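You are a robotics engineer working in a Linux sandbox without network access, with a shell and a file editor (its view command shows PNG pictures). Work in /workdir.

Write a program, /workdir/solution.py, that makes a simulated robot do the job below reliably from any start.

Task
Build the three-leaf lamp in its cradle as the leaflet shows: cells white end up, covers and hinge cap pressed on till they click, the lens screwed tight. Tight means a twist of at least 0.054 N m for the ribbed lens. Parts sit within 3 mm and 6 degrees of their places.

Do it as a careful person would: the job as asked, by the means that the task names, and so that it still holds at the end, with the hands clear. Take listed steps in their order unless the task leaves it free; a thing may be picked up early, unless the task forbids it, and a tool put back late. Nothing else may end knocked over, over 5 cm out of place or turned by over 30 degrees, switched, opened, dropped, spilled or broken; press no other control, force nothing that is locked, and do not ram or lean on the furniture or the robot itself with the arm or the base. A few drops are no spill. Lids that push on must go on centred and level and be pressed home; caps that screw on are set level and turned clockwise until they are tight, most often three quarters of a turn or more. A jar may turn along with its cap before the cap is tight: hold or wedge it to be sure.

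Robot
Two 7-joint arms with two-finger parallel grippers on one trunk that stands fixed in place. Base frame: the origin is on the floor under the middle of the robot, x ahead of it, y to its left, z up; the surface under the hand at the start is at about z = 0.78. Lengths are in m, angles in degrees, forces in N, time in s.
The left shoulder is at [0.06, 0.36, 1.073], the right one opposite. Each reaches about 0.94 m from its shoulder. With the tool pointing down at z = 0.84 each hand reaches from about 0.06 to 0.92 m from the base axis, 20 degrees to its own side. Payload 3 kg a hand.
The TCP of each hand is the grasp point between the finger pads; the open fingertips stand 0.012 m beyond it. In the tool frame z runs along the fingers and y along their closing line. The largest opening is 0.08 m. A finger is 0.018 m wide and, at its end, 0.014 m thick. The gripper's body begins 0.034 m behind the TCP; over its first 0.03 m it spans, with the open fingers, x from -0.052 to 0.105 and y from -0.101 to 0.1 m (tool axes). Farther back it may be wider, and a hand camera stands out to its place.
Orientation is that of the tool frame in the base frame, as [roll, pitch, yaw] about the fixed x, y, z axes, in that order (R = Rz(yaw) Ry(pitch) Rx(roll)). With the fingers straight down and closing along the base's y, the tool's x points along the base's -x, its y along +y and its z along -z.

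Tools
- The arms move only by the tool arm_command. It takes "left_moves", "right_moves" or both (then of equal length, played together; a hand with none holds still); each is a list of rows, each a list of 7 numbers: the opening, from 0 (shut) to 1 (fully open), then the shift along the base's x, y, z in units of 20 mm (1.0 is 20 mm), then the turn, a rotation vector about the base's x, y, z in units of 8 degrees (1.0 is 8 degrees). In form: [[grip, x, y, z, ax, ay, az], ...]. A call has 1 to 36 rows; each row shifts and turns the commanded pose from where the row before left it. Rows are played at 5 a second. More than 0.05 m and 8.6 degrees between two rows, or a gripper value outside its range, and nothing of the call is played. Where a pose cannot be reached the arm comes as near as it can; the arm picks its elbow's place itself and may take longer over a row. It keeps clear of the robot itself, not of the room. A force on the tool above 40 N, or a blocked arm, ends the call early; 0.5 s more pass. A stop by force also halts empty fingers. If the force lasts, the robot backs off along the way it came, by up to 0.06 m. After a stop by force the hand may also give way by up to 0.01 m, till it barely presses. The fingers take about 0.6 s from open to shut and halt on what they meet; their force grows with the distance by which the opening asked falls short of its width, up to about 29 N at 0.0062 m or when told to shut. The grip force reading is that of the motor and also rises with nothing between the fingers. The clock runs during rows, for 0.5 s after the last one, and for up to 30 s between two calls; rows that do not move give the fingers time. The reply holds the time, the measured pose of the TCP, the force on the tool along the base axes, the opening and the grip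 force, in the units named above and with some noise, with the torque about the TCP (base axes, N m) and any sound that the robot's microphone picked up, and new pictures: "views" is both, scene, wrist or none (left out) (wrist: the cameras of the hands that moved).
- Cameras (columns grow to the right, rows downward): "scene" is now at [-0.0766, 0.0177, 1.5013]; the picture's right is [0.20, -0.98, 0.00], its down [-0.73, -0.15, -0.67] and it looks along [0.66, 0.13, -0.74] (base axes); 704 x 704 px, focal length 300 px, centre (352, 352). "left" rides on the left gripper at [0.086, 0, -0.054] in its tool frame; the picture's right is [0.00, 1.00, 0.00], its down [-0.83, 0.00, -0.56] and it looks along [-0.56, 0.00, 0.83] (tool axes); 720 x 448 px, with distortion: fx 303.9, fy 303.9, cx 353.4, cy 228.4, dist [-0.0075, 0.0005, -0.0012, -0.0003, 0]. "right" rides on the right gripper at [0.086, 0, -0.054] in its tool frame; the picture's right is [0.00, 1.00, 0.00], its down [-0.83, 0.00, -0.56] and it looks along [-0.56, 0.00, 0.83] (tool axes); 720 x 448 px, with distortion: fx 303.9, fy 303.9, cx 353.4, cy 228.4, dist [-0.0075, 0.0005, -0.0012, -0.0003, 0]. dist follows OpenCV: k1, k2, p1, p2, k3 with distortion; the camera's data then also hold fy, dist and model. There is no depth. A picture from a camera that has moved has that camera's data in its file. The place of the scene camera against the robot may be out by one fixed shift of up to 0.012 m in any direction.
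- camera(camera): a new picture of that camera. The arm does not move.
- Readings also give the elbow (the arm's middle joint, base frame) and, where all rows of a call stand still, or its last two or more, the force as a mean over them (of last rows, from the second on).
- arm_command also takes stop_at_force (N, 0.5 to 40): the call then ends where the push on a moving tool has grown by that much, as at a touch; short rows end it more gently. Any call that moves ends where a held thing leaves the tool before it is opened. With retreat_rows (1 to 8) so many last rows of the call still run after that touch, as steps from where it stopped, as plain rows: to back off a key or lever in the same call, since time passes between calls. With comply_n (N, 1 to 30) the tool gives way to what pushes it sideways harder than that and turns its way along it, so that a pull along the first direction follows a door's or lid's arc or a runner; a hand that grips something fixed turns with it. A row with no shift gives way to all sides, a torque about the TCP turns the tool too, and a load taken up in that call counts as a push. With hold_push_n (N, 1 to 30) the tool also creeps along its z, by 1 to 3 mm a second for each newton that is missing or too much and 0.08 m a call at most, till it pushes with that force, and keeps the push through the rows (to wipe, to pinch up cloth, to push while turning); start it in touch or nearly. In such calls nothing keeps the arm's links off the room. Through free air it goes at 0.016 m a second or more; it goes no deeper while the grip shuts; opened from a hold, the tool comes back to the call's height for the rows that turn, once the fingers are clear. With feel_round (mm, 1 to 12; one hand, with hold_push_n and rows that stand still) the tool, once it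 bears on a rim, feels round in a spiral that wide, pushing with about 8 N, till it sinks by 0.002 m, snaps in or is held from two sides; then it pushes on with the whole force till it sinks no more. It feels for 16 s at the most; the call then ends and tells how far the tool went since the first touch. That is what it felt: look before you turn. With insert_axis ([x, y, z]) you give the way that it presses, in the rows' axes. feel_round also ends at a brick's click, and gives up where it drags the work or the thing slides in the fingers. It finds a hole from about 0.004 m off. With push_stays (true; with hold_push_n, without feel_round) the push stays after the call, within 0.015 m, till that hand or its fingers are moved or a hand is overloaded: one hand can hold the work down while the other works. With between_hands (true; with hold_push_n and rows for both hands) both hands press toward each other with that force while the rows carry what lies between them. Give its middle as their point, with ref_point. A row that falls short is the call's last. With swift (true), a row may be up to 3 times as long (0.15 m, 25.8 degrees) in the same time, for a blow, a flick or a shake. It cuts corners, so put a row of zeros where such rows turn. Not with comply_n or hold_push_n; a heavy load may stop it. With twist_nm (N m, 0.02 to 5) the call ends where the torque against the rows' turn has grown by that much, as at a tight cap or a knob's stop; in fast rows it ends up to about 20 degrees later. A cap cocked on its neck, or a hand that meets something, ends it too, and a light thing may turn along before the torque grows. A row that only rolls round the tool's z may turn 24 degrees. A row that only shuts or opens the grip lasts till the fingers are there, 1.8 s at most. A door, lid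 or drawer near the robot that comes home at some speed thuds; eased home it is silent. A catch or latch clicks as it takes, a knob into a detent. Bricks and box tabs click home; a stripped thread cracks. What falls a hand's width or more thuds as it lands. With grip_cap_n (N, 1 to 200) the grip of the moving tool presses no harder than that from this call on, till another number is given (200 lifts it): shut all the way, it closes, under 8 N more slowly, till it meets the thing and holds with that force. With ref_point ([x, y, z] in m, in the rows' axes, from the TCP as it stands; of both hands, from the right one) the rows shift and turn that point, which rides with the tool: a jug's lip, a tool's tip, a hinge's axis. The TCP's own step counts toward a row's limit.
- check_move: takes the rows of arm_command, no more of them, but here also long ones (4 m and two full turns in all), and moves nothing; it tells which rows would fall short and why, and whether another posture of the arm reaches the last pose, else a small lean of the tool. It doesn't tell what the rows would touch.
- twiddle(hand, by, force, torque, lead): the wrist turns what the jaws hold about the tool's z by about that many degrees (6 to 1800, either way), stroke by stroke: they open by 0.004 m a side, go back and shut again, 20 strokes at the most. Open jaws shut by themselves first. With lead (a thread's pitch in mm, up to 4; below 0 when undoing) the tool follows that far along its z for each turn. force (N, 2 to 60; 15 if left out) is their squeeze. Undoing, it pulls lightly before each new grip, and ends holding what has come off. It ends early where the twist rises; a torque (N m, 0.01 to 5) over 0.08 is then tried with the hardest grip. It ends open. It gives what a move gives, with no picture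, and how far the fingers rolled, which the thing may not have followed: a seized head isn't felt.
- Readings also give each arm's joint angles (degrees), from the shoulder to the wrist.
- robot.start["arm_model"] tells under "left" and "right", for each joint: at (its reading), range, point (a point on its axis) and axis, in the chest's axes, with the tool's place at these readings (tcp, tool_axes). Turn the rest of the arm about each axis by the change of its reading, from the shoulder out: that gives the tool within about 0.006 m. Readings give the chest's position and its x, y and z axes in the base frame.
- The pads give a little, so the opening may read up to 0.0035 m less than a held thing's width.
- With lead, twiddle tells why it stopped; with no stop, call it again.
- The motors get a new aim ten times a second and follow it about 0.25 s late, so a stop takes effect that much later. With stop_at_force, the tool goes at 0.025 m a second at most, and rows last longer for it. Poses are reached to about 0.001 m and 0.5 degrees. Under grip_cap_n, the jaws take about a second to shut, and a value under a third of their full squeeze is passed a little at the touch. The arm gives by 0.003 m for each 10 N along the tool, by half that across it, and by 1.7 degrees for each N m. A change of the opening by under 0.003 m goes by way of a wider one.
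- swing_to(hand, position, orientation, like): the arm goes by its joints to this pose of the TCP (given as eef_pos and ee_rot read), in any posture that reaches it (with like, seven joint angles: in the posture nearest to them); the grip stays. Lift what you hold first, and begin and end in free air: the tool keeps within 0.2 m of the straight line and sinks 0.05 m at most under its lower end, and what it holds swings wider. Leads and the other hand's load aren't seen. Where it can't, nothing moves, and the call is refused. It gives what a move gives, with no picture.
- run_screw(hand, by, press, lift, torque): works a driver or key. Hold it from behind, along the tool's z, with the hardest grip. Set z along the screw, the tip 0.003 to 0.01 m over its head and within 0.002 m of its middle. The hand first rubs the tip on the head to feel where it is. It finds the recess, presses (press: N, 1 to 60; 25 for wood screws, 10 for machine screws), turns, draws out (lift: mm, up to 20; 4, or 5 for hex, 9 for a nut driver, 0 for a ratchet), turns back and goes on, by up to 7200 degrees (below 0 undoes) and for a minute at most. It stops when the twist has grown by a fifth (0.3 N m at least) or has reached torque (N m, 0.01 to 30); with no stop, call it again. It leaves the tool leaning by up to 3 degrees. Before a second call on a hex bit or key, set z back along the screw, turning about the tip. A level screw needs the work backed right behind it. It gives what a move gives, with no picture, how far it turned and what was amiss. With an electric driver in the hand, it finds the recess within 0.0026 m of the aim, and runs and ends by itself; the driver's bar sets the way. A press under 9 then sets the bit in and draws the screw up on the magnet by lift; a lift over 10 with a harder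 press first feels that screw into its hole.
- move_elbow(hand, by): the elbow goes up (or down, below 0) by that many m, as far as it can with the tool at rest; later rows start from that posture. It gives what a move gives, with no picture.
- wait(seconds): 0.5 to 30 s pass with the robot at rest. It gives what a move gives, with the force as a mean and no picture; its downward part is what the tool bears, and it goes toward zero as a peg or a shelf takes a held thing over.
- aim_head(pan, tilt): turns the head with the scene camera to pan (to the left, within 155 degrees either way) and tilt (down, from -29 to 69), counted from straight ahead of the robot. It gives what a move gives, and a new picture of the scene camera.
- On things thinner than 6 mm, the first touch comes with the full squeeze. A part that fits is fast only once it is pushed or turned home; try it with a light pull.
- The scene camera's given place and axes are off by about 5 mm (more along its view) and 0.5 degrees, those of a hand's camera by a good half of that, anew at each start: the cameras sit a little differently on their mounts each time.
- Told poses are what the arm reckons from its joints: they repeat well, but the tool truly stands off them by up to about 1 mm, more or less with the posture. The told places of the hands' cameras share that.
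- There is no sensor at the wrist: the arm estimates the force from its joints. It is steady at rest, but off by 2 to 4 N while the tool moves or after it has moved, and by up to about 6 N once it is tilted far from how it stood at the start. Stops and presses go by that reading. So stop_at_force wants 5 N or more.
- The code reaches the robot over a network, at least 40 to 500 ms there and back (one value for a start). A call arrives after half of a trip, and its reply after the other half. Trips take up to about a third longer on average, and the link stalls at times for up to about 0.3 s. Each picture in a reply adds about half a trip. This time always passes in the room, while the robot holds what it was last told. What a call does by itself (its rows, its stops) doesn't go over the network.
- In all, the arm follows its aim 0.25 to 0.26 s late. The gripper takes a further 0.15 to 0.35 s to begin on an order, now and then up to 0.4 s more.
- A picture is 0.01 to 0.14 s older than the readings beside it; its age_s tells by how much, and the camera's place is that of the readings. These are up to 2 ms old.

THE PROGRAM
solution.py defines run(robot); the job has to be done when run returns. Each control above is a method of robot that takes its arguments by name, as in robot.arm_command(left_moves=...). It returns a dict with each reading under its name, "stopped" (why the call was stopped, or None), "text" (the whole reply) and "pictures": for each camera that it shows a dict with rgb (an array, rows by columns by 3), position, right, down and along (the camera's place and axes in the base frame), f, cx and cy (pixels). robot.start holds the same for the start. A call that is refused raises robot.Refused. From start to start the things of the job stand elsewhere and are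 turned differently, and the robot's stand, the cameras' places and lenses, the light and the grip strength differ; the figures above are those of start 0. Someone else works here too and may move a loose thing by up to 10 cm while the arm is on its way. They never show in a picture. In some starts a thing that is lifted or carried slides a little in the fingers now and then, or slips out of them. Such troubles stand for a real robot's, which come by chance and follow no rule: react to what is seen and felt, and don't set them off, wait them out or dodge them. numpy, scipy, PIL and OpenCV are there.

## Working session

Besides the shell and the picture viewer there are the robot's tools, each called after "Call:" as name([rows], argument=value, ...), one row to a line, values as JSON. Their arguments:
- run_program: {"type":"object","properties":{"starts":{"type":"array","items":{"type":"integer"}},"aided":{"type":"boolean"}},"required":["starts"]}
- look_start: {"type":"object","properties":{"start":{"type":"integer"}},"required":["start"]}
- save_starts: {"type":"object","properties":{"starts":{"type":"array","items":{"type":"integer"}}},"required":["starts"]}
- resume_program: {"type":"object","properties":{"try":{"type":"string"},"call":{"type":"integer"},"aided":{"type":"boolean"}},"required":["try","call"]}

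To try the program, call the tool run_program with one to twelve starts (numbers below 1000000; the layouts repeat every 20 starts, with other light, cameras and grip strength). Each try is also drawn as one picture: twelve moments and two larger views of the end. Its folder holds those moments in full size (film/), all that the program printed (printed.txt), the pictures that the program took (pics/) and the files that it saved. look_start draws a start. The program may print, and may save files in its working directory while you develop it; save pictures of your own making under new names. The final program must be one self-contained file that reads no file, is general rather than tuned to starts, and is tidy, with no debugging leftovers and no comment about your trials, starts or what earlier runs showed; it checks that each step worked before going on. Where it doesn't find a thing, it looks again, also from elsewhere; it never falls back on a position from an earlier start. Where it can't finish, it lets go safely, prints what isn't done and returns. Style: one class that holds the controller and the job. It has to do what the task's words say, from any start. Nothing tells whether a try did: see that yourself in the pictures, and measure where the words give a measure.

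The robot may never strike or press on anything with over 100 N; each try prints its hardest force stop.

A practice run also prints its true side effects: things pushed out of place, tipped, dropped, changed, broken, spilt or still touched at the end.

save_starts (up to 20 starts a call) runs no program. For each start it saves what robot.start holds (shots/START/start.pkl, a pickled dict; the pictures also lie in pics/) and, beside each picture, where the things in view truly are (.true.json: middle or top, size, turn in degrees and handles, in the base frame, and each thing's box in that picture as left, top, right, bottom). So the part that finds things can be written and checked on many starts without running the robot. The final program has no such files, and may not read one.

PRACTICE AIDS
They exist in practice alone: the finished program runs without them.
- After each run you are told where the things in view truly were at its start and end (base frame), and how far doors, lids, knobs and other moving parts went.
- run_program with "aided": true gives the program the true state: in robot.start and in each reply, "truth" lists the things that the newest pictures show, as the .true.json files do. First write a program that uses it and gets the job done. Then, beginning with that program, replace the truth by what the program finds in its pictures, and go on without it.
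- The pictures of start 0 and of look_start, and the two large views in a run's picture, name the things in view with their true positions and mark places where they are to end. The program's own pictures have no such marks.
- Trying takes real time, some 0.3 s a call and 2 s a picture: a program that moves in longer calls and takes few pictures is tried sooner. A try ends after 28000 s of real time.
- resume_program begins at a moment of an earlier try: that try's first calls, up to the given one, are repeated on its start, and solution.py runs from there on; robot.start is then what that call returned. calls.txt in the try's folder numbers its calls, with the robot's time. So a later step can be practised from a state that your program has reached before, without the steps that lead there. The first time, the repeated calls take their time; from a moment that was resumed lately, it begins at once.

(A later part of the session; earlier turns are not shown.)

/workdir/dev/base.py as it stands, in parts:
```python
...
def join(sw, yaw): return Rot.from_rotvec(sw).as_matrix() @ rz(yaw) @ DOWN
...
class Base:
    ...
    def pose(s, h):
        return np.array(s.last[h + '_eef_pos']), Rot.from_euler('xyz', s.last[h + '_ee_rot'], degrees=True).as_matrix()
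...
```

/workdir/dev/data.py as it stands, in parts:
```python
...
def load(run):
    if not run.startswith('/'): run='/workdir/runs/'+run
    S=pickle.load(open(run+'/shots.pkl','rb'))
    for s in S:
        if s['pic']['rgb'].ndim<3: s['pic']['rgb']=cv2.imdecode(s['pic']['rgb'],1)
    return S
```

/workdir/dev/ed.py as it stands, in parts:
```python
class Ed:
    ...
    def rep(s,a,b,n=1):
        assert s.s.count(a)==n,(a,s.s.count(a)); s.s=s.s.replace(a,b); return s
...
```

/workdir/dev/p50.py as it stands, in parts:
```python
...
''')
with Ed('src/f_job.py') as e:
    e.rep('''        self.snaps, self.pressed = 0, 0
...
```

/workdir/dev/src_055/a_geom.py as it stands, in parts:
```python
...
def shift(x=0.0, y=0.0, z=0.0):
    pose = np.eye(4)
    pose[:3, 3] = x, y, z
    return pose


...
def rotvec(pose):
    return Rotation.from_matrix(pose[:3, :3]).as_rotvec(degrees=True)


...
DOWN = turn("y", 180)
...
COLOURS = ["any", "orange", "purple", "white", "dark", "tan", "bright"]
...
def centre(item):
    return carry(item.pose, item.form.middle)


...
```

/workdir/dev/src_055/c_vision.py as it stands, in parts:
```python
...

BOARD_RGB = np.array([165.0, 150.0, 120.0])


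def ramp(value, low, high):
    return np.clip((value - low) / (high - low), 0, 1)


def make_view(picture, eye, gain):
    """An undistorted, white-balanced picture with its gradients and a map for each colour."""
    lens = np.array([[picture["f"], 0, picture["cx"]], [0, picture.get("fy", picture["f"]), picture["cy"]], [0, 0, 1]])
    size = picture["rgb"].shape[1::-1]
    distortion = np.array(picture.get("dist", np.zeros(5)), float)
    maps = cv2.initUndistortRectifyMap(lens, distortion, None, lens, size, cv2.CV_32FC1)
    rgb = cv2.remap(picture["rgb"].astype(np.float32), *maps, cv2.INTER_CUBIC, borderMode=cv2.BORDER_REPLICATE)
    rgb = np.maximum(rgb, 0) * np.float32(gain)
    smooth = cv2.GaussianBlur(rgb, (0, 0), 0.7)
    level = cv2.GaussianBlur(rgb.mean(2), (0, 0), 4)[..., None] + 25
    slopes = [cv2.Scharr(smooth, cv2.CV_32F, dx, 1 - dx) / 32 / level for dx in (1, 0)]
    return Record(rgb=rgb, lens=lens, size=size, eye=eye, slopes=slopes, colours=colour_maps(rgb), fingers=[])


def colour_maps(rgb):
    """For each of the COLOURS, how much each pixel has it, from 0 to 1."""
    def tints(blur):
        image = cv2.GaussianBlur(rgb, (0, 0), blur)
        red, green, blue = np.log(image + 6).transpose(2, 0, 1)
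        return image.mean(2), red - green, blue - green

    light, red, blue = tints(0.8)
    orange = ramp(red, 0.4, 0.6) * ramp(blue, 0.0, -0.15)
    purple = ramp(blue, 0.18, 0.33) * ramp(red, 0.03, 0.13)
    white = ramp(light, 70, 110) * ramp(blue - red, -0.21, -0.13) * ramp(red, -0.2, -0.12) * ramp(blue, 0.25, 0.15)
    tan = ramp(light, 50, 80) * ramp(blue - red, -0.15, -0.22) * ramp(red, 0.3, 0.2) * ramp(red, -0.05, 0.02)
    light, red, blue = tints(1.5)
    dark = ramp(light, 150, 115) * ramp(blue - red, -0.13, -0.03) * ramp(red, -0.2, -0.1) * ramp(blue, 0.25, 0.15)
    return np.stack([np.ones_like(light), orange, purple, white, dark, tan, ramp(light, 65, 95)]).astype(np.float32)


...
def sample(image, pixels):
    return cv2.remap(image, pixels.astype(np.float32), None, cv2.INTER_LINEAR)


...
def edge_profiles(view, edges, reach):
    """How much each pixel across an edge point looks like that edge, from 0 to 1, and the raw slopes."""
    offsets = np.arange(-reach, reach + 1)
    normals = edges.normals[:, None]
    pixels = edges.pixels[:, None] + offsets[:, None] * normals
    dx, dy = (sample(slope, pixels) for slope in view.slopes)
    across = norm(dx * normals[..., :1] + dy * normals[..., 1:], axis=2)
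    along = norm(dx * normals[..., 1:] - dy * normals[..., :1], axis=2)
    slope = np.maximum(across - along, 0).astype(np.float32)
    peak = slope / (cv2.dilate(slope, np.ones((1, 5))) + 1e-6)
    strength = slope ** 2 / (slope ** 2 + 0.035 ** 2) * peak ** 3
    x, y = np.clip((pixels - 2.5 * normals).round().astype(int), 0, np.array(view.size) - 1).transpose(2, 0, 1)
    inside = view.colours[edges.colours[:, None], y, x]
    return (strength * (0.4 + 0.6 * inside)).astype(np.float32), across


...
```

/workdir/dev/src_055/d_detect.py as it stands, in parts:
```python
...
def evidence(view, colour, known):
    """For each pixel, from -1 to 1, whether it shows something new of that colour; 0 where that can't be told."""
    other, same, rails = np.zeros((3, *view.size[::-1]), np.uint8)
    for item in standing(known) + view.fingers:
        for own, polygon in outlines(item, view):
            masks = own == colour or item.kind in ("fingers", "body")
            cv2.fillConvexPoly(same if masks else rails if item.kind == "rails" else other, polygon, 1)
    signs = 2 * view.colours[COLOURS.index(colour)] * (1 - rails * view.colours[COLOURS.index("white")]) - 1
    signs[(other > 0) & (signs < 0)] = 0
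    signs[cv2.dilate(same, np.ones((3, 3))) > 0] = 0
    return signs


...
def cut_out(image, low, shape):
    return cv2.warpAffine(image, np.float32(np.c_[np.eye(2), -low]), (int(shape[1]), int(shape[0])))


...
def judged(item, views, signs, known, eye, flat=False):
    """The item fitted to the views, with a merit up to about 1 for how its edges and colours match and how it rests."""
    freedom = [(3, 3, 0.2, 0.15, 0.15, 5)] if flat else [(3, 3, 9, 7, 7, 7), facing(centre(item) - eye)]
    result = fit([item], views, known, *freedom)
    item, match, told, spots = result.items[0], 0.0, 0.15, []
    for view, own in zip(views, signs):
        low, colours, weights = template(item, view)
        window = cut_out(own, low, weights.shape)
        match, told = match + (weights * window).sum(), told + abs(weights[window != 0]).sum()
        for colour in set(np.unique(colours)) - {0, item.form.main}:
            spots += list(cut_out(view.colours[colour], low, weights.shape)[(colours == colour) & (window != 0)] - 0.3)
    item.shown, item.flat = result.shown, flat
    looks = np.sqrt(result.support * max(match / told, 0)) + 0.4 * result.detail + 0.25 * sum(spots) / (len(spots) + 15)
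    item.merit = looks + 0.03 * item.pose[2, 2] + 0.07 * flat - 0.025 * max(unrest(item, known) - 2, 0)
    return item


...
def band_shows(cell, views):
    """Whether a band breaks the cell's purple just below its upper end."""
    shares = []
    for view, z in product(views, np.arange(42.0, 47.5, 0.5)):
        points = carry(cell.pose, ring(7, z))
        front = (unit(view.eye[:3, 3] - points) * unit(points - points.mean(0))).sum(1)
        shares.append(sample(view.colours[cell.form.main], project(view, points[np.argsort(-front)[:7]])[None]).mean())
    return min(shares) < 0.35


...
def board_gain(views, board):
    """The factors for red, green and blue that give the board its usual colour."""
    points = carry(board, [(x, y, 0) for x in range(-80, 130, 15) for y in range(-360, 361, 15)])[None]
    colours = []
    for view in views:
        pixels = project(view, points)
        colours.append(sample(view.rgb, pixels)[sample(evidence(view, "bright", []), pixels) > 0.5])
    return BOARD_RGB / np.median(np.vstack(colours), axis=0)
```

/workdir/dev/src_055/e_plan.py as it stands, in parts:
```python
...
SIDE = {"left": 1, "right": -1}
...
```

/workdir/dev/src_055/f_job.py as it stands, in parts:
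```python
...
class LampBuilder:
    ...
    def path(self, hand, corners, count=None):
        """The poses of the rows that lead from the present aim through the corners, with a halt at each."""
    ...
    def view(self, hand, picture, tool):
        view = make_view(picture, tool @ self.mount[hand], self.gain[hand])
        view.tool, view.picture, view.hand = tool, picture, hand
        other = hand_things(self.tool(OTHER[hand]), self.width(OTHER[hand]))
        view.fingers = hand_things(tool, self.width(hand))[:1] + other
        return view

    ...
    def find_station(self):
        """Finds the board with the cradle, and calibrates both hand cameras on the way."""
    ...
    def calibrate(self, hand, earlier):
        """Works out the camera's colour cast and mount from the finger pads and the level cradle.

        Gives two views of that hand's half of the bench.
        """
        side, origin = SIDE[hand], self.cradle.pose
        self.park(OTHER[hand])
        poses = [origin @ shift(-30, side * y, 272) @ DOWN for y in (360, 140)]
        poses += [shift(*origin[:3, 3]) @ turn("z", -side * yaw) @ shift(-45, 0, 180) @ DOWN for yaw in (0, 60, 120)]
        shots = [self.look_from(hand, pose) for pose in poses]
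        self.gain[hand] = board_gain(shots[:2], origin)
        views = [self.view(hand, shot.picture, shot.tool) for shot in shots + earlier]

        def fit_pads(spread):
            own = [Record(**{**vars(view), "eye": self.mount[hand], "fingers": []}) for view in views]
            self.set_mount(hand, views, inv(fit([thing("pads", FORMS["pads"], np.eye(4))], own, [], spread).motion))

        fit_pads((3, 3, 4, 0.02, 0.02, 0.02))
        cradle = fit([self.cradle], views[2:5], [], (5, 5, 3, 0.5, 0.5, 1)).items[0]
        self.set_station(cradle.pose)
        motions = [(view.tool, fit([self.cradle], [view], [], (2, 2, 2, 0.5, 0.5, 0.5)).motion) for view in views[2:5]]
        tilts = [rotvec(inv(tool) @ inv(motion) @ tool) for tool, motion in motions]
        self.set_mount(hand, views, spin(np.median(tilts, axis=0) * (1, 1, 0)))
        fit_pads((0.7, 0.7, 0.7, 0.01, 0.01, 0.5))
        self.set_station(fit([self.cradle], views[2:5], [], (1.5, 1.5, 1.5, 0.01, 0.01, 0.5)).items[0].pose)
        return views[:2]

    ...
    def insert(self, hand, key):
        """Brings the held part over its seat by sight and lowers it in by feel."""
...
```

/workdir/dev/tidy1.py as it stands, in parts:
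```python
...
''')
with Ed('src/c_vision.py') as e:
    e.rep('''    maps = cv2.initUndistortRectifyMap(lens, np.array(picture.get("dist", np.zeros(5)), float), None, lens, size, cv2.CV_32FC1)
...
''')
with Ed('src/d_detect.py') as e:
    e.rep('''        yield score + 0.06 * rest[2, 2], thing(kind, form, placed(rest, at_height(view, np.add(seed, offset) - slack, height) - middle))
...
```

Call:
run_program(starts=[100,101,102,103,104,105,106,107,108,109,110,111])

```text
start 100: the simulator could not run this start; take another

start 101: the program ran to its end; ended at 945 s after 422 calls; force stops 0; side effects: none; picture: runs/056_start101/film.png
truly, at the start (base frame, m): orange hub middle [0.739, 0.21, 0.825], turned -70.0 degrees; purple cell middle [0.603, 0.245, 0.813], turned -90.0 degrees; grey leaf middle [0.634, 0.314, 0.794], turned -16.0 degrees; light strip middle [0.597, -0.205, 0.8], turned -90.0 degrees; purple cell middle [0.603, 0.2, 0.813], turned -90.0 degrees; grey leaf middle [0.675, 0.431, 0.786], turned -133.0 degrees; light strip middle [0.675, -0.205, 0.8], turned -90.0 degrees; purple cell middle [0.627, 0.143, 0.813], turned -19.0 degrees; grey leaf middle [0.778, 0.32, 0.794], turned -145.0 degrees; light strip middle [0.753, -0.205, 0.8], turned -90.0 degrees; opal cover middle [0.564, -0.321, 0.794], turned -20.0 degrees; opal cover middle [0.675, -0.322, 0.794], turned -90.0 degrees; opal cover middle [0.703, -0.466, 0.786], turned 123.0 degrees; orange hinge cap middle [0.743, 0.096, 0.801], turned -90.0 degrees; ribbed lens middle [0.743, -0.092, 0.801], turned -90.0 degrees; lamp cradle middle [0.672, 0.0, 0.825], turned -90.0 degrees
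truly, at the end (base frame, m): orange hub middle [0.648, 0.006, 0.833], turned 30.0 degrees; grey leaf middle [0.611, 0.069, 0.863], turned 120.0 degrees; grey leaf middle [0.73, 0.0, 0.863], turned 0.0 degrees; grey leaf middle [0.611, -0.068, 0.863], turned -120.0 degrees; opal cover middle [0.608, -0.074, 0.872], turned 60.0 degrees; opal cover middle [0.737, 0.0, 0.872], turned 180.0 degrees; opal cover middle [0.608, 0.075, 0.872], turned 120.0 degrees; orange hinge cap middle [0.651, 0.0, 0.881], turned -121.0 degrees; ribbed lens middle [0.651, 0.0, 0.901], turned -107.0 degrees; battery middle [0.588, -0.63, 0.793], turned -4.0 degrees; driver board middle [0.609, -0.65, 0.786], turned to -0.0 degrees (shut 0.0, open 170.0); driver board middle [0.662, -0.632, 0.786], turned to -0.0 degrees (shut 0.0, open 170.0)
truly, parts that move: battery lead turns from 0 (shut) to 110 (open) degrees: -0 at the start, -0 to -0 on the way, -0 at the end; green press button slides from 0 (shut) to 5 (open) mm: -0 at the start, -0 to -0 on the way, -0 at the end; driver board turns from 0 (shut) to 170 (open) degrees: -0 at the start, -0 to -0 on the way, -0 at the end; driver board turns from 0 (shut) to 170 (open) degrees: -0 at the start, -0 to -0 on the way, -0 at the end; driver board turns from 0 (shut) to 170 (open) degrees: -0 at the start, -0 to -0 on the way, -0 at the end
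the lamp is built

start 102: the program ran to its end; ended at 857 s after 426 calls; force stops 0; side effects: none; picture: runs/056_start102/film.png
truly, at the start (base frame, m): orange hub middle [0.639, 0.16, 0.825], turned -70.0 degrees; purple cell middle [0.521, 0.344, 0.805], turned -85.0 degrees; grey leaf middle [0.713, 0.328, 0.791], turned -98.0 degrees; light strip middle [0.497, -0.255, 0.8], turned -90.0 degrees; purple cell middle [0.511, 0.131, 0.813], turned -100.0 degrees; grey leaf middle [0.575, 0.265, 0.794], turned 90.0 degrees; light strip middle [0.575, -0.255, 0.8], turned -90.0 degrees; purple cell middle [0.524, 0.088, 0.813], turned 2.0 degrees; grey leaf middle [0.653, 0.265, 0.794], turned 90.0 degrees; light strip middle [0.653, -0.255, 0.8], turned -90.0 degrees; opal cover middle [0.462, -0.454, 0.791], turned 93.0 degrees; opal cover middle [0.575, -0.372, 0.794], turned -90.0 degrees; opal cover middle [0.671, -0.396, 0.794], turned -84.0 degrees; orange hinge cap middle [0.643, 0.046, 0.801], turned -90.0 degrees; ribbed lens middle [0.643, -0.142, 0.801], turned -90.0 degrees; lamp leaflet middle [0.818, -0.057, 0.913], turned -92.0 degrees
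truly, at the end (base frame, m): orange hub middle [0.548, -0.044, 0.833], turned 31.0 degrees; grey leaf middle [0.511, 0.019, 0.863], turned 119.0 degrees; grey leaf middle [0.631, -0.05, 0.863], turned -1.0 degrees; grey leaf middle [0.511, -0.118, 0.863], turned -121.0 degrees; opal cover middle [0.508, -0.124, 0.872], turned 59.0 degrees; opal cover middle [0.637, -0.05, 0.872], turned 180.0 degrees; opal cover middle [0.508, 0.025, 0.872], turned -61.0 degrees; orange hinge cap middle [0.551, -0.05, 0.881], turned -52.0 degrees; ribbed lens middle [0.551, -0.05, 0.901], turned -113.0 degrees; battery middle [0.488, -0.68, 0.793], turned -4.0 degrees; driver board middle [0.509, -0.7, 0.786], turned to -0.0 degrees (shut 0.0, open 170.0); driver board middle [0.562, -0.682, 0.786], turned to -0.0 degrees (shut 0.0, open 170.0); battery middle [0.587, -0.704, 0.793], turned 174.0 degrees; battery middle [0.651, -0.68, 0.793], turned 3.0 degrees
truly, parts that move: battery lead turns from 0 (shut) to 110 (open) degrees: -0 at the start, -0 to -0 on the way, -0 at the end; green press button slides from 0 (shut) to 5 (open) mm: -0 at the start, -0 to -0 on the way, -0 at the end; driver board turns from 0 (shut) to 170 (open) degrees: -0 at the start, -0 to -0 on the way, -0 at the end; driver board turns from 0 (shut) to 170 (open) degrees: -0 at the start, -0 to -0 on the way, -0 at the end
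the lamp is built

start 103: the program ran to its end; ended at 1039 s after 521 calls; force stops 0; side effects: none; picture: runs/056_start103/film.png
truly, at the start (base frame, m): orange hub middle [0.596, 0.239, 0.825], turned 175.0 degrees; purple cell middle [0.503, 0.295, 0.813], turned -90.0 degrees; grey leaf middle [0.497, 0.365, 0.794], turned 90.0 degrees; light strip middle [0.497, -0.155, 0.8], turned -90.0 degrees; purple cell middle [0.48, 0.242, 0.813], turned -78.0 degrees; grey leaf middle [0.63, 0.442, 0.793], turned -68.0 degrees; light strip middle [0.575, -0.155, 0.8], turned -90.0 degrees; purple cell middle [0.721, 0.052, 0.801], turned 180.0 degrees; grey leaf middle [0.769, 0.37, 0.787], turned -105.0 degrees; light strip middle [0.653, -0.155, 0.8], turned -90.0 degrees; opal cover middle [0.459, -0.32, 0.794], turned 101.0 degrees; opal cover middle [0.571, -0.309, 0.794], turned 47.0 degrees; opal cover middle [0.718, -0.27, 0.791], turned -108.0 degrees; orange hinge cap middle [0.643, 0.146, 0.801], turned -90.0 degrees; ribbed lens middle [0.643, -0.042, 0.801], turned -90.0 degrees; lamp cradle middle [0.572, 0.05, 0.825], turned -90.0 degrees
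truly, at the end (base frame, m): orange hub middle [0.558, 0.05, 0.833], turned -91.0 degrees; grey leaf middle [0.631, 0.05, 0.863], turned 0.0 degrees; grey leaf middle [0.511, -0.018, 0.863], turned -120.0 degrees; grey leaf middle [0.512, 0.12, 0.863], turned 120.0 degrees; opal cover middle [0.638, 0.05, 0.872], turned -1.0 degrees; opal cover middle [0.509, 0.125, 0.872], turned 120.0 degrees; opal cover middle [0.508, -0.024, 0.872], turned -120.0 degrees; orange hinge cap middle [0.551, 0.05, 0.881], turned -118.0 degrees; ribbed lens middle [0.551, 0.05, 0.901], turned -102.0 degrees; battery middle [0.488, -0.58, 0.793], turned -4.0 degrees; driver board middle [0.509, -0.6, 0.786], turned to -0.0 degrees (shut 0.0, open 170.0); driver board middle [0.562, -0.582, 0.786], turned to -0.0 degrees (shut 0.0, open 170.0); battery middle [0.587, -0.604, 0.793], turned 174.0 degrees; driver board middle [0.482, -0.698, 0.786], turned to -0.0 degrees (shut 0.0, open 170.0); battery middle [0.509, -0.716, 0.793], turned -173.0 degrees; battery middle [0.563, -0.692, 0.793], turned 9.0 degrees
truly, parts that move: battery lead turns from 0 (shut) to 110 (open) degrees: -0 at the start, -0 to -0 on the way, -0 at the end; green press button slides from 0 (shut) to 5 (open) mm: -0 at the start, -0 to -0 on the way, -0 at the end; driver board turns from 0 (shut) to 170 (open) degrees: -0 at the start, -0 to -0 on the way, -0 at the end; driver board turns from 0 (shut) to 170 (open) degrees: -0 at the start, -0 to -0 on the way, -0 at the end; driver board turns from 0 (shut) to 170 (open) degrees: -0 at the start, -0 to -0 on the way, -0 at the end; driver board turns from 0 (shut) to 170 (open) degrees: -0 at the start, -0 to -0 on the way, -0 at the end
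setback: the cover does not go into its place
the lamp is built

start 104: the program ran to its end; ended at 966 s after 414 calls; force stops 0; side effects: none; picture: runs/056_start104/film.png
truly, at the start (base frame, m): orange hub middle [0.628, 0.16, 0.825], turned -86.0 degrees; purple cell middle [0.637, 0.25, 0.813], turned -156.0 degrees; grey leaf middle [0.497, 0.315, 0.793], turned -74.0 degrees; light strip middle [0.547, -0.255, 0.8], turned -90.0 degrees; purple cell middle [0.553, 0.15, 0.813], turned -90.0 degrees; grey leaf middle [0.657, 0.387, 0.786], turned 2.0 degrees; light strip middle [0.625, -0.255, 0.8], turned -90.0 degrees; purple cell middle [0.553, 0.105, 0.813], turned -90.0 degrees; grey leaf middle [0.773, 0.304, 0.792], turned -41.0 degrees; light strip middle [0.703, -0.255, 0.8], turned -90.0 degrees; opal cover middle [0.57, -0.505, 0.786], turned 150.0 degrees; opal cover middle [0.714, -0.351, 0.794], turned 87.0 degrees; opal cover middle [0.747, -0.444, 0.791], turned 166.0 degrees; orange hinge cap middle [0.693, 0.046, 0.801], turned -90.0 degrees; ribbed lens middle [0.521, -0.372, 0.801], turned -60.0 degrees; lamp cradle middle [0.622, -0.05, 0.825], turned -90.0 degrees
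truly, at the end (base frame, m): orange hub middle [0.598, -0.044, 0.833], turned 30.0 degrees; grey leaf middle [0.561, -0.118, 0.863], turned -120.0 degrees; grey leaf middle [0.681, -0.05, 0.863], turned 0.0 degrees; grey leaf middle [0.562, 0.02, 0.863], turned 120.0 degrees; opal cover middle [0.687, -0.05, 0.872], turned -180.0 degrees; opal cover middle [0.558, 0.025, 0.872], turned 121.0 degrees; opal cover middle [0.558, -0.124, 0.872], turned -120.0 degrees; orange hinge cap middle [0.601, -0.05, 0.881], turned -52.0 degrees; ribbed lens middle [0.601, -0.05, 0.901], turned -31.0 degrees; battery middle [0.538, -0.68, 0.793], turned -4.0 degrees; driver board middle [0.559, -0.7, 0.786], turned to -0.0 degrees (shut 0.0, open 170.0); driver board middle [0.612, -0.682, 0.786], turned to -0.0 degrees (shut 0.0, open 170.0)
truly, parts that move: battery lead turns from 0 (shut) to 110 (open) degrees: -0 at the start, -0 to -0 on the way, -0 at the end; green press button slides from 0 (shut) to 5 (open) mm: -0 at the start, -0 to -0 on the way, -0 at the end; driver board turns from 0 (shut) to 170 (open) degrees: -0 at the start, -0 to -0 on the way, -0 at the end; driver board turns from 0 (shut) to 170 (open) degrees: -0 at the start, -0 to -0 on the way, -0 at the end
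the lamp is built

start 105: the program ran to its end; ended at 882 s after 430 calls; force stops 0; side effects: none; picture: runs/056_start105/film.png
truly, at the start (base frame, m): orange hub middle [0.639, 0.26, 0.825], turned -70.0 degrees; purple cell middle [0.503, 0.295, 0.813], turned -90.0 degrees; grey leaf middle [0.472, 0.436, 0.794], turned 58.0 degrees; light strip middle [0.497, -0.155, 0.8], turned -90.0 degrees; purple cell middle [0.503, 0.25, 0.813], turned -90.0 degrees; grey leaf middle [0.575, 0.365, 0.794], turned 90.0 degrees; light strip middle [0.575, -0.155, 0.8], turned -90.0 degrees; purple cell middle [0.524, 0.204, 0.813], turned 100.0 degrees; grey leaf middle [0.728, 0.403, 0.786], turned 94.0 degrees; light strip middle [0.653, -0.155, 0.8], turned -90.0 degrees; opal cover middle [0.497, -0.272, 0.794], turned -90.0 degrees; opal cover middle [0.575, -0.272, 0.794], turned -90.0 degrees; opal cover middle [0.644, -0.357, 0.791], turned 97.0 degrees; orange hinge cap middle [0.643, 0.146, 0.801], turned -90.0 degrees; ribbed lens middle [0.748, -0.226, 0.793], turned -103.0 degrees; lamp leaflet middle [0.812, 0.045, 0.913], turned -91.0 degrees
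truly, at the end (base frame, m): orange hub middle [0.548, 0.056, 0.833], turned 30.0 degrees; grey leaf middle [0.63, 0.05, 0.863], turned 0.0 degrees; grey leaf middle [0.512, 0.119, 0.863], turned 120.0 degrees; grey leaf middle [0.511, -0.018, 0.863], turned -120.0 degrees; opal cover middle [0.509, 0.125, 0.872], turned -60.0 degrees; opal cover middle [0.637, 0.05, 0.872], turned -180.0 degrees; opal cover middle [0.508, -0.024, 0.872], turned 60.0 degrees; orange hinge cap middle [0.551, 0.05, 0.881], turned -57.0 degrees; ribbed lens middle [0.551, 0.05, 0.901], turned -38.0 degrees; battery middle [0.488, -0.581, 0.793], turned -4.0 degrees; driver board middle [0.509, -0.6, 0.786], turned to -0.0 degrees (shut 0.0, open 170.0); driver board middle [0.562, -0.582, 0.786], turned to -0.0 degrees (shut 0.0, open 170.0); battery middle [0.587, -0.604, 0.793], turned 174.0 degrees; driver board middle [0.481, -0.698, 0.786], turned to -0.0 degrees (shut 0.0, open 170.0); battery middle [0.509, -0.716, 0.793], turned -173.0 degrees; battery middle [0.563, -0.692, 0.793], turned 9.0 degrees
truly, parts that move: battery lead turns from 0 (shut) to 110 (open) degrees: -0 at the start, -0 to -0 on the way, 0 at the end; green press button slides from 0 (shut) to 5 (open) mm: -0 at the start, -0 to -0 on the way, -0 at the end; driver board turns from 0 (shut) to 170 (open) degrees: -0 at the start, -0 to -0 on the way, -0 at the end; driver board turns from 0 (shut) to 170 (open) degrees: -0 at the start, -0 to -0 on the way, -0 at the end; driver board turns from 0 (shut) to 170 (open) degrees: -0 at the start, -0 to -0 on the way, -0 at the end
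the lamp is built

start 106: the program ran to its end; ended at 989 s after 437 calls; force stops 0; side effects: none; picture: runs/056_start106/film.png
truly, at the start (base frame, m): orange hub middle [0.539, 0.36, 0.825], turned -70.0 degrees; purple cell middle [0.403, 0.395, 0.813], turned -90.0 degrees; grey leaf middle [0.416, 0.477, 0.794], turned -46.0 degrees; light strip middle [0.397, -0.055, 0.8], turned -90.0 degrees; purple cell middle [0.403, 0.35, 0.813], turned -90.0 degrees; grey leaf middle [0.425, 0.585, 0.786], turned -161.0 degrees; light strip middle [0.475, -0.055, 0.8], turned -90.0 degrees; purple cell middle [0.403, 0.305, 0.813], turned -90.0 degrees; grey leaf middle [0.667, 0.457, 0.787], turned 117.0 degrees; light strip middle [0.553, -0.055, 0.8], turned -90.0 degrees; opal cover middle [0.399, -0.288, 0.786], turned -157.0 degrees; opal cover middle [0.493, -0.156, 0.794], turned -2.0 degrees; opal cover middle [0.607, -0.226, 0.791], turned 90.0 degrees; orange hinge cap middle [0.543, 0.246, 0.801], turned -90.0 degrees; ribbed lens middle [0.543, 0.058, 0.801], turned -90.0 degrees; green press button middle [0.746, -0.191, 0.857], slid to -0.0 (shut 0.0, open 0.005)
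truly, at the end (base frame, m): orange hub middle [0.448, 0.156, 0.833], turned 30.0 degrees; grey leaf middle [0.412, 0.22, 0.863], turned 120.0 degrees; grey leaf middle [0.531, 0.15, 0.863], turned -1.0 degrees; grey leaf middle [0.411, 0.082, 0.863], turned -120.0 degrees; opal cover middle [0.538, 0.149, 0.872], turned -1.0 degrees; opal cover middle [0.408, 0.076, 0.872], turned 60.0 degrees; opal cover middle [0.409, 0.225, 0.872], turned 121.0 degrees; orange hinge cap middle [0.451, 0.15, 0.881], turned -55.0 degrees; ribbed lens middle [0.451, 0.15, 0.901], turned -87.0 degrees; battery middle [0.388, -0.481, 0.793], turned -4.0 degrees; driver board middle [0.409, -0.5, 0.786], turned to -0.0 degrees (shut 0.0, open 170.0); battery middle [0.487, -0.504, 0.793], turned 174.0 degrees; battery middle [0.409, -0.616, 0.793], turned -173.0 degrees; battery middle [0.463, -0.592, 0.793], turned 9.0 degrees; driver board middle [0.462, -0.482, 0.786], turned to -0.0 degrees (shut 0.0, open 170.0); driver board middle [0.381, -0.598, 0.786], turned to -0.0 degrees (shut 0.0, open 170.0)
truly, parts that move: green press button slides from 0 (shut) to 5 (open) mm: -0 at the start, -0 to -0 on the way, -0 at the end; press ram slides from 0 (shut) to 105 (open) mm: 0 at the start, 0 to 0 on the way, 0 at the end; battery lead turns from 0 (shut) to 110 (open) degrees: -0 at the start, -0 to -0 on the way, -0 at the end; driver board turns from 0 (shut) to 170 (open) degrees: -0 at the start, -0 to -0 on the way, -0 at the end; driver board turns from 0 (shut) to 170 (open) degrees: -0 at the start, -0 to -0 on the way, -0 at the end; driver board turns from 0 (shut) to 170 (open) degrees: -0 at the start, -0 to -0 on the way, -0 at the end; driver board turns from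 0 (shut) to 170 (open) degrees: -0 at the start, -0 to -0 on the way, -0 at the end
the lamp is built

start 107: the simulator could not run this start; take another

start 108: the simulator could not run this start; take another

start 109: the program ran to its end; ended at 904 s after 423 calls; force stops 0; side effects: none; picture: runs/056_start109/film.png
truly, at the start (base frame, m): orange hub middle [0.739, 0.21, 0.825], turned -70.0 degrees; purple cell middle [0.689, 0.285, 0.813], turned -35.0 degrees; grey leaf middle [0.587, 0.386, 0.794], turned 138.0 degrees; light strip middle [0.597, -0.205, 0.8], turned -90.0 degrees; purple cell middle [0.603, 0.2, 0.813], turned -90.0 degrees; grey leaf middle [0.761, 0.397, 0.792], turned 32.0 degrees; light strip middle [0.675, -0.205, 0.8], turned -90.0 degrees; purple cell middle [0.603, 0.155, 0.813], turned -90.0 degrees; grey leaf middle [0.8, 0.314, 0.794], turned -9.0 degrees; light strip middle [0.753, -0.205, 0.8], turned -90.0 degrees; opal cover middle [0.597, -0.322, 0.794], turned -90.0 degrees; opal cover middle [0.773, -0.448, 0.786], turned -137.0 degrees; opal cover middle [0.696, -0.33, 0.794], turned -18.0 degrees; orange hinge cap middle [0.743, 0.096, 0.801], turned -90.0 degrees; ribbed lens middle [0.743, -0.092, 0.801], turned -90.0 degrees; lamp cradle middle [0.672, 0.0, 0.825], turned -90.0 degrees
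truly, at the end (base frame, m): orange hub middle [0.647, 0.006, 0.833], turned 30.0 degrees; grey leaf middle [0.611, -0.068, 0.863], turned -120.0 degrees; grey leaf middle [0.731, 0.0, 0.863], turned -1.0 degrees; grey leaf middle [0.611, 0.07, 0.863], turned 120.0 degrees; opal cover middle [0.737, 0.0, 0.872], turned 180.0 degrees; opal cover middle [0.607, -0.074, 0.872], turned -120.0 degrees; opal cover middle [0.608, 0.075, 0.872], turned 120.0 degrees; orange hinge cap middle [0.651, 0.0, 0.881], turned -53.0 degrees; ribbed lens middle [0.651, 0.0, 0.901], turned -112.0 degrees; battery middle [0.588, -0.63, 0.793], turned -4.0 degrees; driver board middle [0.609, -0.65, 0.786], turned to -0.0 degrees (shut 0.0, open 170.0); driver board middle [0.662, -0.632, 0.786], turned to -0.0 degrees (shut 0.0, open 170.0)
truly, parts that move: battery lead turns from 0 (shut) to 110 (open) degrees: -0 at the start, -0 to -0 on the way, 0 at the end; green press button slides from 0 (shut) to 5 (open) mm: -0 at the start, -0 to -0 on the way, -0 at the end; driver board turns from 0 (shut) to 170 (open) degrees: -0 at the start, -0 to -0 on the way, -0 at the end; driver board turns from 0 (shut) to 170 (open) degrees: -0 at the start, -0 to -0 on the way, -0 at the end; driver board turns from 0 (shut) to 170 (open) degrees: -0 at the start, -0 to -0 on the way, -0 at the end
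the lamp is built

start 110: the program ran to its end; ended at 922 s after 420 calls; force stops 0; side effects: none; picture: runs/056_start110/film.png
truly, at the start (base frame, m): orange hub middle [0.6, 0.154, 0.825], turned -107.0 degrees; purple cell middle [0.62, 0.258, 0.813], turned -143.0 degrees; grey leaf middle [0.466, 0.336, 0.794], turned -61.0 degrees; light strip middle [0.497, -0.255, 0.8], turned -90.0 degrees; purple cell middle [0.503, 0.15, 0.813], turned -90.0 degrees; grey leaf middle [0.575, 0.265, 0.794], turned 90.0 degrees; light strip middle [0.575, -0.255, 0.8], turned -90.0 degrees; purple cell middle [0.503, 0.105, 0.813], turned -90.0 degrees; grey leaf middle [0.696, 0.268, 0.794], turned 33.0 degrees; light strip middle [0.653, -0.255, 0.8], turned -90.0 degrees; opal cover middle [0.501, -0.442, 0.792], turned -32.0 degrees; opal cover middle [0.596, -0.443, 0.793], turned 68.0 degrees; opal cover middle [0.704, -0.443, 0.79], turned 8.0 degrees; orange hinge cap middle [0.643, 0.046, 0.801], turned -90.0 degrees; ribbed lens middle [0.643, -0.142, 0.801], turned -90.0 degrees; lamp cradle middle [0.572, -0.05, 0.825], turned -90.0 degrees
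truly, at the end (base frame, m): orange hub middle [0.548, -0.056, 0.834], turned 151.0 degrees; grey leaf middle [0.631, -0.05, 0.863], turned 0.0 degrees; grey leaf middle [0.512, 0.019, 0.863], turned 120.0 degrees; grey leaf middle [0.512, -0.118, 0.863], turned -121.0 degrees; opal cover middle [0.638, -0.05, 0.872], turned 0.0 degrees; opal cover middle [0.508, 0.025, 0.872], turned 119.0 degrees; opal cover middle [0.509, -0.124, 0.872], turned 59.0 degrees; orange hinge cap middle [0.552, -0.05, 0.881], turned -51.0 degrees; ribbed lens middle [0.552, -0.05, 0.901], turned -110.0 degrees; battery middle [0.488, -0.68, 0.793], turned -4.0 degrees; driver board middle [0.509, -0.7, 0.786], turned to -0.0 degrees (shut 0.0, open 170.0); driver board middle [0.562, -0.682, 0.786], turned to -0.0 degrees (shut 0.0, open 170.0); battery middle [0.587, -0.704, 0.793], turned 174.0 degrees; battery middle [0.651, -0.68, 0.793], turned 3.0 degrees
truly, parts that move: battery lead turns from 0 (shut) to 110 (open) degrees: -0 at the start, -0 to -0 on the way, -0 at the end; green press button slides from 0 (shut) to 5 (open) mm: -0 at the start, -0 to -0 on the way, -0 at the end; driver board turns from 0 (shut) to 170 (open) degrees: -0 at the start, -0 to -0 on the way, -0 at the end; driver board turns from 0 (shut) to 170 (open) degrees: -0 at the start, -0 to -0 on the way, -0 at the end; driver board turns from 0 (shut) to 170 (open) degrees: -0 at the start, -0 to -0 on the way, -0 at the end
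the lamp is built

start 111: the simulator could not run this start; take another
```

```bash
cd /workdir; ls -d runs/056_*; for s in 100 107 108 111; do ls -la runs/056_start$s 2>&1 | head -8; done; tail -2 runs/056_start101/calls.txt; nproc; uptime; free -g | head -2; df -h /workdir | tail -1; du -sh runs
```

```text
runs/056_start100
runs/056_start101
runs/056_start102
runs/056_start103
runs/056_start104
runs/056_start105
runs/056_start106
runs/056_start107
runs/056_start108
runs/056_start109
runs/056_start110
runs/056_start111
total 120
drwxr-xr-x   4 agent agent   4096 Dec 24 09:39 .
drwxr-xr-x 162 agent agent   4096 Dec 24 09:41 ..
drwxr-xr-x   2 agent agent   4096 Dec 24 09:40 .link
drwxr-xr-x   2 agent agent   4096 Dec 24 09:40 pics
-rw-r--r--   1 agent agent      0 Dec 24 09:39 printed.txt
-rw-r--r--   1 agent agent 104712 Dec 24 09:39 solution.py
total 120
drwxr-xr-x   4 agent agent   4096 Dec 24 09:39 .
drwxr-xr-x 162 agent agent   4096 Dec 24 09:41 ..
drwxr-xr-x   2 agent agent   4096 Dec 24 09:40 .link
drwxr-xr-x   2 agent agent   4096 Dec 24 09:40 pics
-rw-r--r--   1 agent agent      0 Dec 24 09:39 printed.txt
-rw-r--r--   1 agent agent 104712 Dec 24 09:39 solution.py
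total 120
drwxr-xr-x   4 agent agent   4096 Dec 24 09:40 .
drwxr-xr-x 162 agent agent   4096 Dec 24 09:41 ..
drwxr-xr-x   2 agent agent   4096 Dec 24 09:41 .link
drwxr-xr-x   2 agent agent   4096 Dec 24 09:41 pics
-rw-r--r--   1 agent agent      0 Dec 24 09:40 printed.txt
-rw-r--r--   1 agent agent 104712 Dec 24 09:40 solution.py
total 120
drwxr-xr-x   4 agent agent   4096 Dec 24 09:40 .
drwxr-xr-x 162 agent agent   4096 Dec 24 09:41 ..
drwxr-xr-x   2 agent agent   4096 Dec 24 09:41 .link
drwxr-xr-x   2 agent agent   4096 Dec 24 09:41 pics
-rw-r--r--   1 agent agent      0 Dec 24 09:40 printed.txt
-rw-r--r--   1 agent agent 104712 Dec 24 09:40 solution.py
421 939.0 s arm_command
422 944.4 s arm_command
2
 10:13:09 up 17:27,  0 users,  load average: 0.00, 1.20, 5.68
               total        used        free      shared  buff/cache   available
Mem:               3           0           3           0           0           3
/dev/vda        252G   25G   57G  31% /
23G	runs
```

View /workdir/runs/056_start103/film.png

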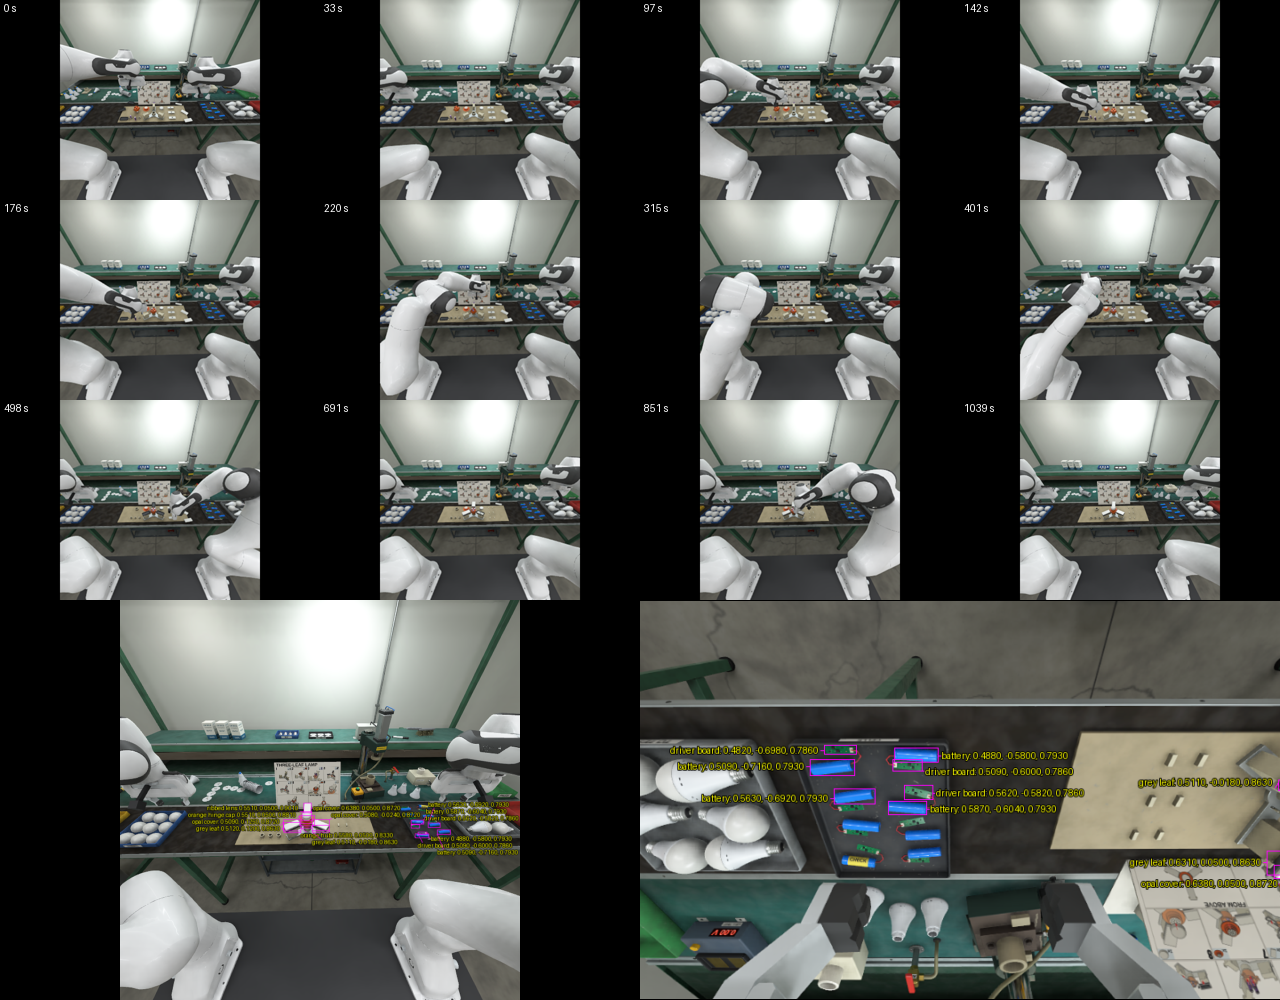

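```bash
cd /workdir/dev && cat runs 2>/dev/null; cat ../runs/056_start101/pics/003_left.json 2>/dev/null | head -c 400; ls ../runs/056_start101/pics | head -12; cat > mem.py <<'EOF'
# replays the survey of a logged dev run with a stub robot; prints the peak memory and what was found
import glob,sys,pickle,resource,time
exec(''.join(open(f).read() for f in sorted(glob.glob(sys.argv[1]+'/[a-f]_*.py'))))
np.set_printoptions(precision=2,suppress=True,linewidth=200)
rss=lambda:round(resource.getrusage(resource.RUSAGE_SELF).ru_maxrss/1024)
print('base',rss())
class Stub(LampBuilder):
    def __init__(s,run):
        s.run,s.n,s.p=run,0,{h:shift(400,520*SIDE[h],1130)@DOWN for h in SIDE}
        super().__init__(Record(start={},Refused=KeyError))
    def tool(s,h): return s.p[h]
    def width(s,h): return 80
    def park(s,h): s.p[h]=shift(400,520*SIDE[h],1130)@DOWN
    def look_from(s,h,pose):
        s.n+=1; d=pickle.load(open(f'/workdir/runs/{s.run}/v{s.n:03d}.pkl','rb')); assert d['hand']==h
        s.p[h]=d['tool']; return s.view(h,d['pic'],d['tool'])
b=Stub(sys.argv[2]); t=time.process_time(); b.find_station()
print('peak',rss(),'cpu',round(time.process_time()-t,1),b.cradle.pose[:3,3],b.gain,[np.r_[m[:3,3],rotvec(m)] for m in b.mount.values()])
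for i in sorted(b.loose,key=lambda i:(i.kind,round(centre(i)[0]))): print(' ',i.kind,round(i.merit,2),centre(i))
EOF
python mem.py src_055 052_start51
```

```text
000_left.json
000_left.png
000_right.json
000_right.png
000_scene.json
000_scene.png
002_left.json
002_left.png
005_right.json
005_right.png
009_right.json
009_right.png
base 115
peak 460 cpu 48.5 [501.08  49.81 787.97] {'left': array([0.96, 0.95, 0.95]), 'right': array([1.01, 0.99, 0.99])} [array([ 88.2 ,   0.69, -56.19, -26.86, -26.65,  87.23]), array([ 89.88,  -1.65, -52.24, -26.72, -26.64,  86.81])]
  cap 0.97 [593.01 145.94 801.2 ]
  cell 0.9 [400.78 505.52 804.19]
  cell 0.82 [453.04 249.52 812.2 ]
  cell 0.71 [487.98 193.93 812.35]
  cover 0.96 [ 486.14 -361.12  792.36]
  cover 1.01 [ 653.5  -388.09  786.58]
  cover 0.92 [ 671.53 -256.7   794.48]
  hub 0.91 [583.2  258.13 825.69]
  leaf 0.99 [478.9  402.93 794.51]
  leaf 0.52 [579.8   51.83 792.38]
  leaf 0.87 [603.51 372.36 794.49]
  leaf 0.77 [704.83 473.19 782.66]
  lens 0.82 [592.91 -42.37 800.94]
  strip 1.2 [ 447.02 -155.41  800.23]
  strip 1.2 [ 525.17 -155.49  800.25]
  strip 1.17 [ 603.38 -155.37  800.19]
```

```bash
cd /workdir && grep -n "\.rgb\|\.colours\[\|\.slopes" src/*.py | cut -c1-160; cat > /tmp/e4.py <<'EOF'
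import sys; sys.path.insert(0,'dev')
from ed import Ed
with Ed('src/c_vision.py') as e:
    e.rep('''BOARD_RGB = np.array([165.0, 150.0, 120.0])
''','''BOARD_RGB = np.array([165.0, 150.0, 120.0])
# The maps of a view are kept as small whole numbers; these stand for 1.
FULL_COLOUR, FULL_SLOPE = np.float32(255), np.float32(4096)
''')
    e.rep('''    """An undistorted, white-balanced picture with its gradients and a map for each colour."""''',
          '''    """A picture, undistorted and white-balanced, as maps of its gradients and of each colour."""''')
    e.rep('''    slopes = [cv2.Scharr(smooth, cv2.CV_32F, dx, 1 - dx) / 32 / level for dx in (1, 0)]
    return Record(rgb=rgb, lens=lens, size=size, eye=eye, slopes=slopes, colours=colour_maps(rgb), fingers=[])
''','''    slopes = [np.int16(cv2.Scharr(smooth, cv2.CV_32F, dx, 1 - dx) / 32 / level * FULL_SLOPE) for dx in (1, 0)]
    return Record(picture=picture, lens=lens, size=size, eye=eye, slopes=slopes, colours=colour_maps(rgb), fingers=[])
''')
    e.rep('''how much each pixel has it, from 0 to 1."""''','''how much each pixel has it."""''')
    e.rep('''    return np.stack([np.ones_like(light), orange, purple, white, dark, tan, ramp(light, 65, 95)]).astype(np.float32)
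''','''    maps = np.ones_like(light), orange, purple, white, dark, tan, ramp(light, 65, 95)
    return np.stack([np.uint8(one * FULL_COLOUR + 0.5) for one in maps])
''')
    e.rep('(sample(slope, pixels) for slope in view.slopes)','(sample(slope, pixels) / FULL_SLOPE for slope in view.slopes)')
    e.rep('view.colours[edges.colours[:, None], y, x]','view.colours[edges.colours[:, None], y, x] / FULL_COLOUR')
with Ed('src/d_detect.py') as e:
    e.rep('''    signs = 2 * view.colours[COLOURS.index(colour)] * (1 - rails * view.colours[COLOURS.index("white")]) - 1
''','''    wanted, white = (view.colours[COLOURS.index(name)] / FULL_COLOUR for name in (colour, "white"))
    signs = 2 * wanted * (1 - rails * white) - 1
''')
    e.rep('''            spots += list(cut_out(view.colours[colour], low, weights.shape)[(colours == colour) & (window != 0)] - 0.3)
''','''            shares = cut_out(view.colours[colour], low, weights.shape) / FULL_COLOUR
            spots += list(shares[(colours == colour) & (window != 0)] - 0.3)
''')
    e.rep('return min(shares) < 0.35','return min(shares) < 0.35 * FULL_COLOUR')
    e.rep('sample(view.rgb, pixels)','sample(view.picture["rgb"], pixels)')
with Ed('src/f_job.py') as e:
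    e.rep('view.tool, view.picture, view.hand = tool, picture, hand','view.tool, view.hand = tool, hand')
    e.rep('''        shots = [self.look_from(hand, pose) for pose in poses]
        self.gain[hand] = board_gain(shots[:2], origin)
        views = [self.view(hand, shot.picture, shot.tool) for shot in shots + earlier]
''','''        views = [self.look_from(hand, pose) for pose in poses[:2]]
        self.gain[hand] = board_gain(views, origin)
        views = [self.view(hand, view.picture, view.tool) for view in views]
        views += [self.look_from(hand, pose) for pose in poses[2:]]
        views += [self.view(hand, view.picture, view.tool) for view in earlier]
''')
EOF
python /tmp/e4.py; awk 'length>120' src/*; cd dev; python mem.py ../src 052_start51
```

```text
src/c_vision.py:79:        rows.append(np.c_[carry(item.pose, form.points[keep]), steps, outward, rim[keep], form.colours[keep]])
src/c_vision.py:104:    dx, dy = (sample(slope, pixels) for slope in view.slopes)
src/c_vision.py:111:    inside = view.colours[edges.colours[:, None], y, x]
src/d_detect.py:47:    signs = 2 * view.colours[COLOURS.index(colour)] * (1 - rails * view.colours[COLOURS.index("white")]) - 1
src/d_detect.py:102:            spots += list(cut_out(view.colours[colour], low, weights.shape)[(colours == colour) & (window != 0)] - 0.3)
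src/d_detect.py:199:        shares.append(sample(view.colours[cell.form.main], project(view, points[np.argsort(-front)[:7]])[None]).mean())
src/d_detect.py:227:        colours.append(sample(view.rgb, pixels)[sample(evidence(view, "bright", []), pixels) > 0.5])
base 115
peak 221 cpu 45.0 [501.07  49.81 787.95] {'left': array([0.96, 0.95, 0.95]), 'right': array([1.02, 0.99, 0.99])} [array([ 88.2 ,   0.73, -56.19, -26.85, -26.66,  87.25]), array([ 89.89,  -1.67, -52.23, -26.73, -26.64,  86.8 ])]
  cap 0.97 [592.99 145.95 801.2 ]
  cell 0.9 [400.83 505.5  804.17]
  cell 0.82 [452.82 249.58 812.19]
  cell 0.7 [487.96 193.82 812.32]
  cover 0.95 [ 486.19 -361.1   792.35]
  cover 1.0 [ 653.56 -388.    786.56]
  cover 0.93 [ 670.71 -256.66  795.83]
  hub 0.9 [583.17 258.12 825.71]
  leaf 0.99 [478.91 402.89 794.49]
  leaf 0.51 [579.66  51.91 792.32]
  leaf 0.7 [593.35 373.97 812.  ]
  leaf 0.77 [704.85 473.11 782.81]
  lens 0.82 [592.87 -42.36 800.94]
  strip 1.19 [ 447.05 -155.38  800.21]
  strip 1.19 [ 525.18 -155.46  800.24]
  strip 1.17 [ 603.43 -155.33  800.17]
```

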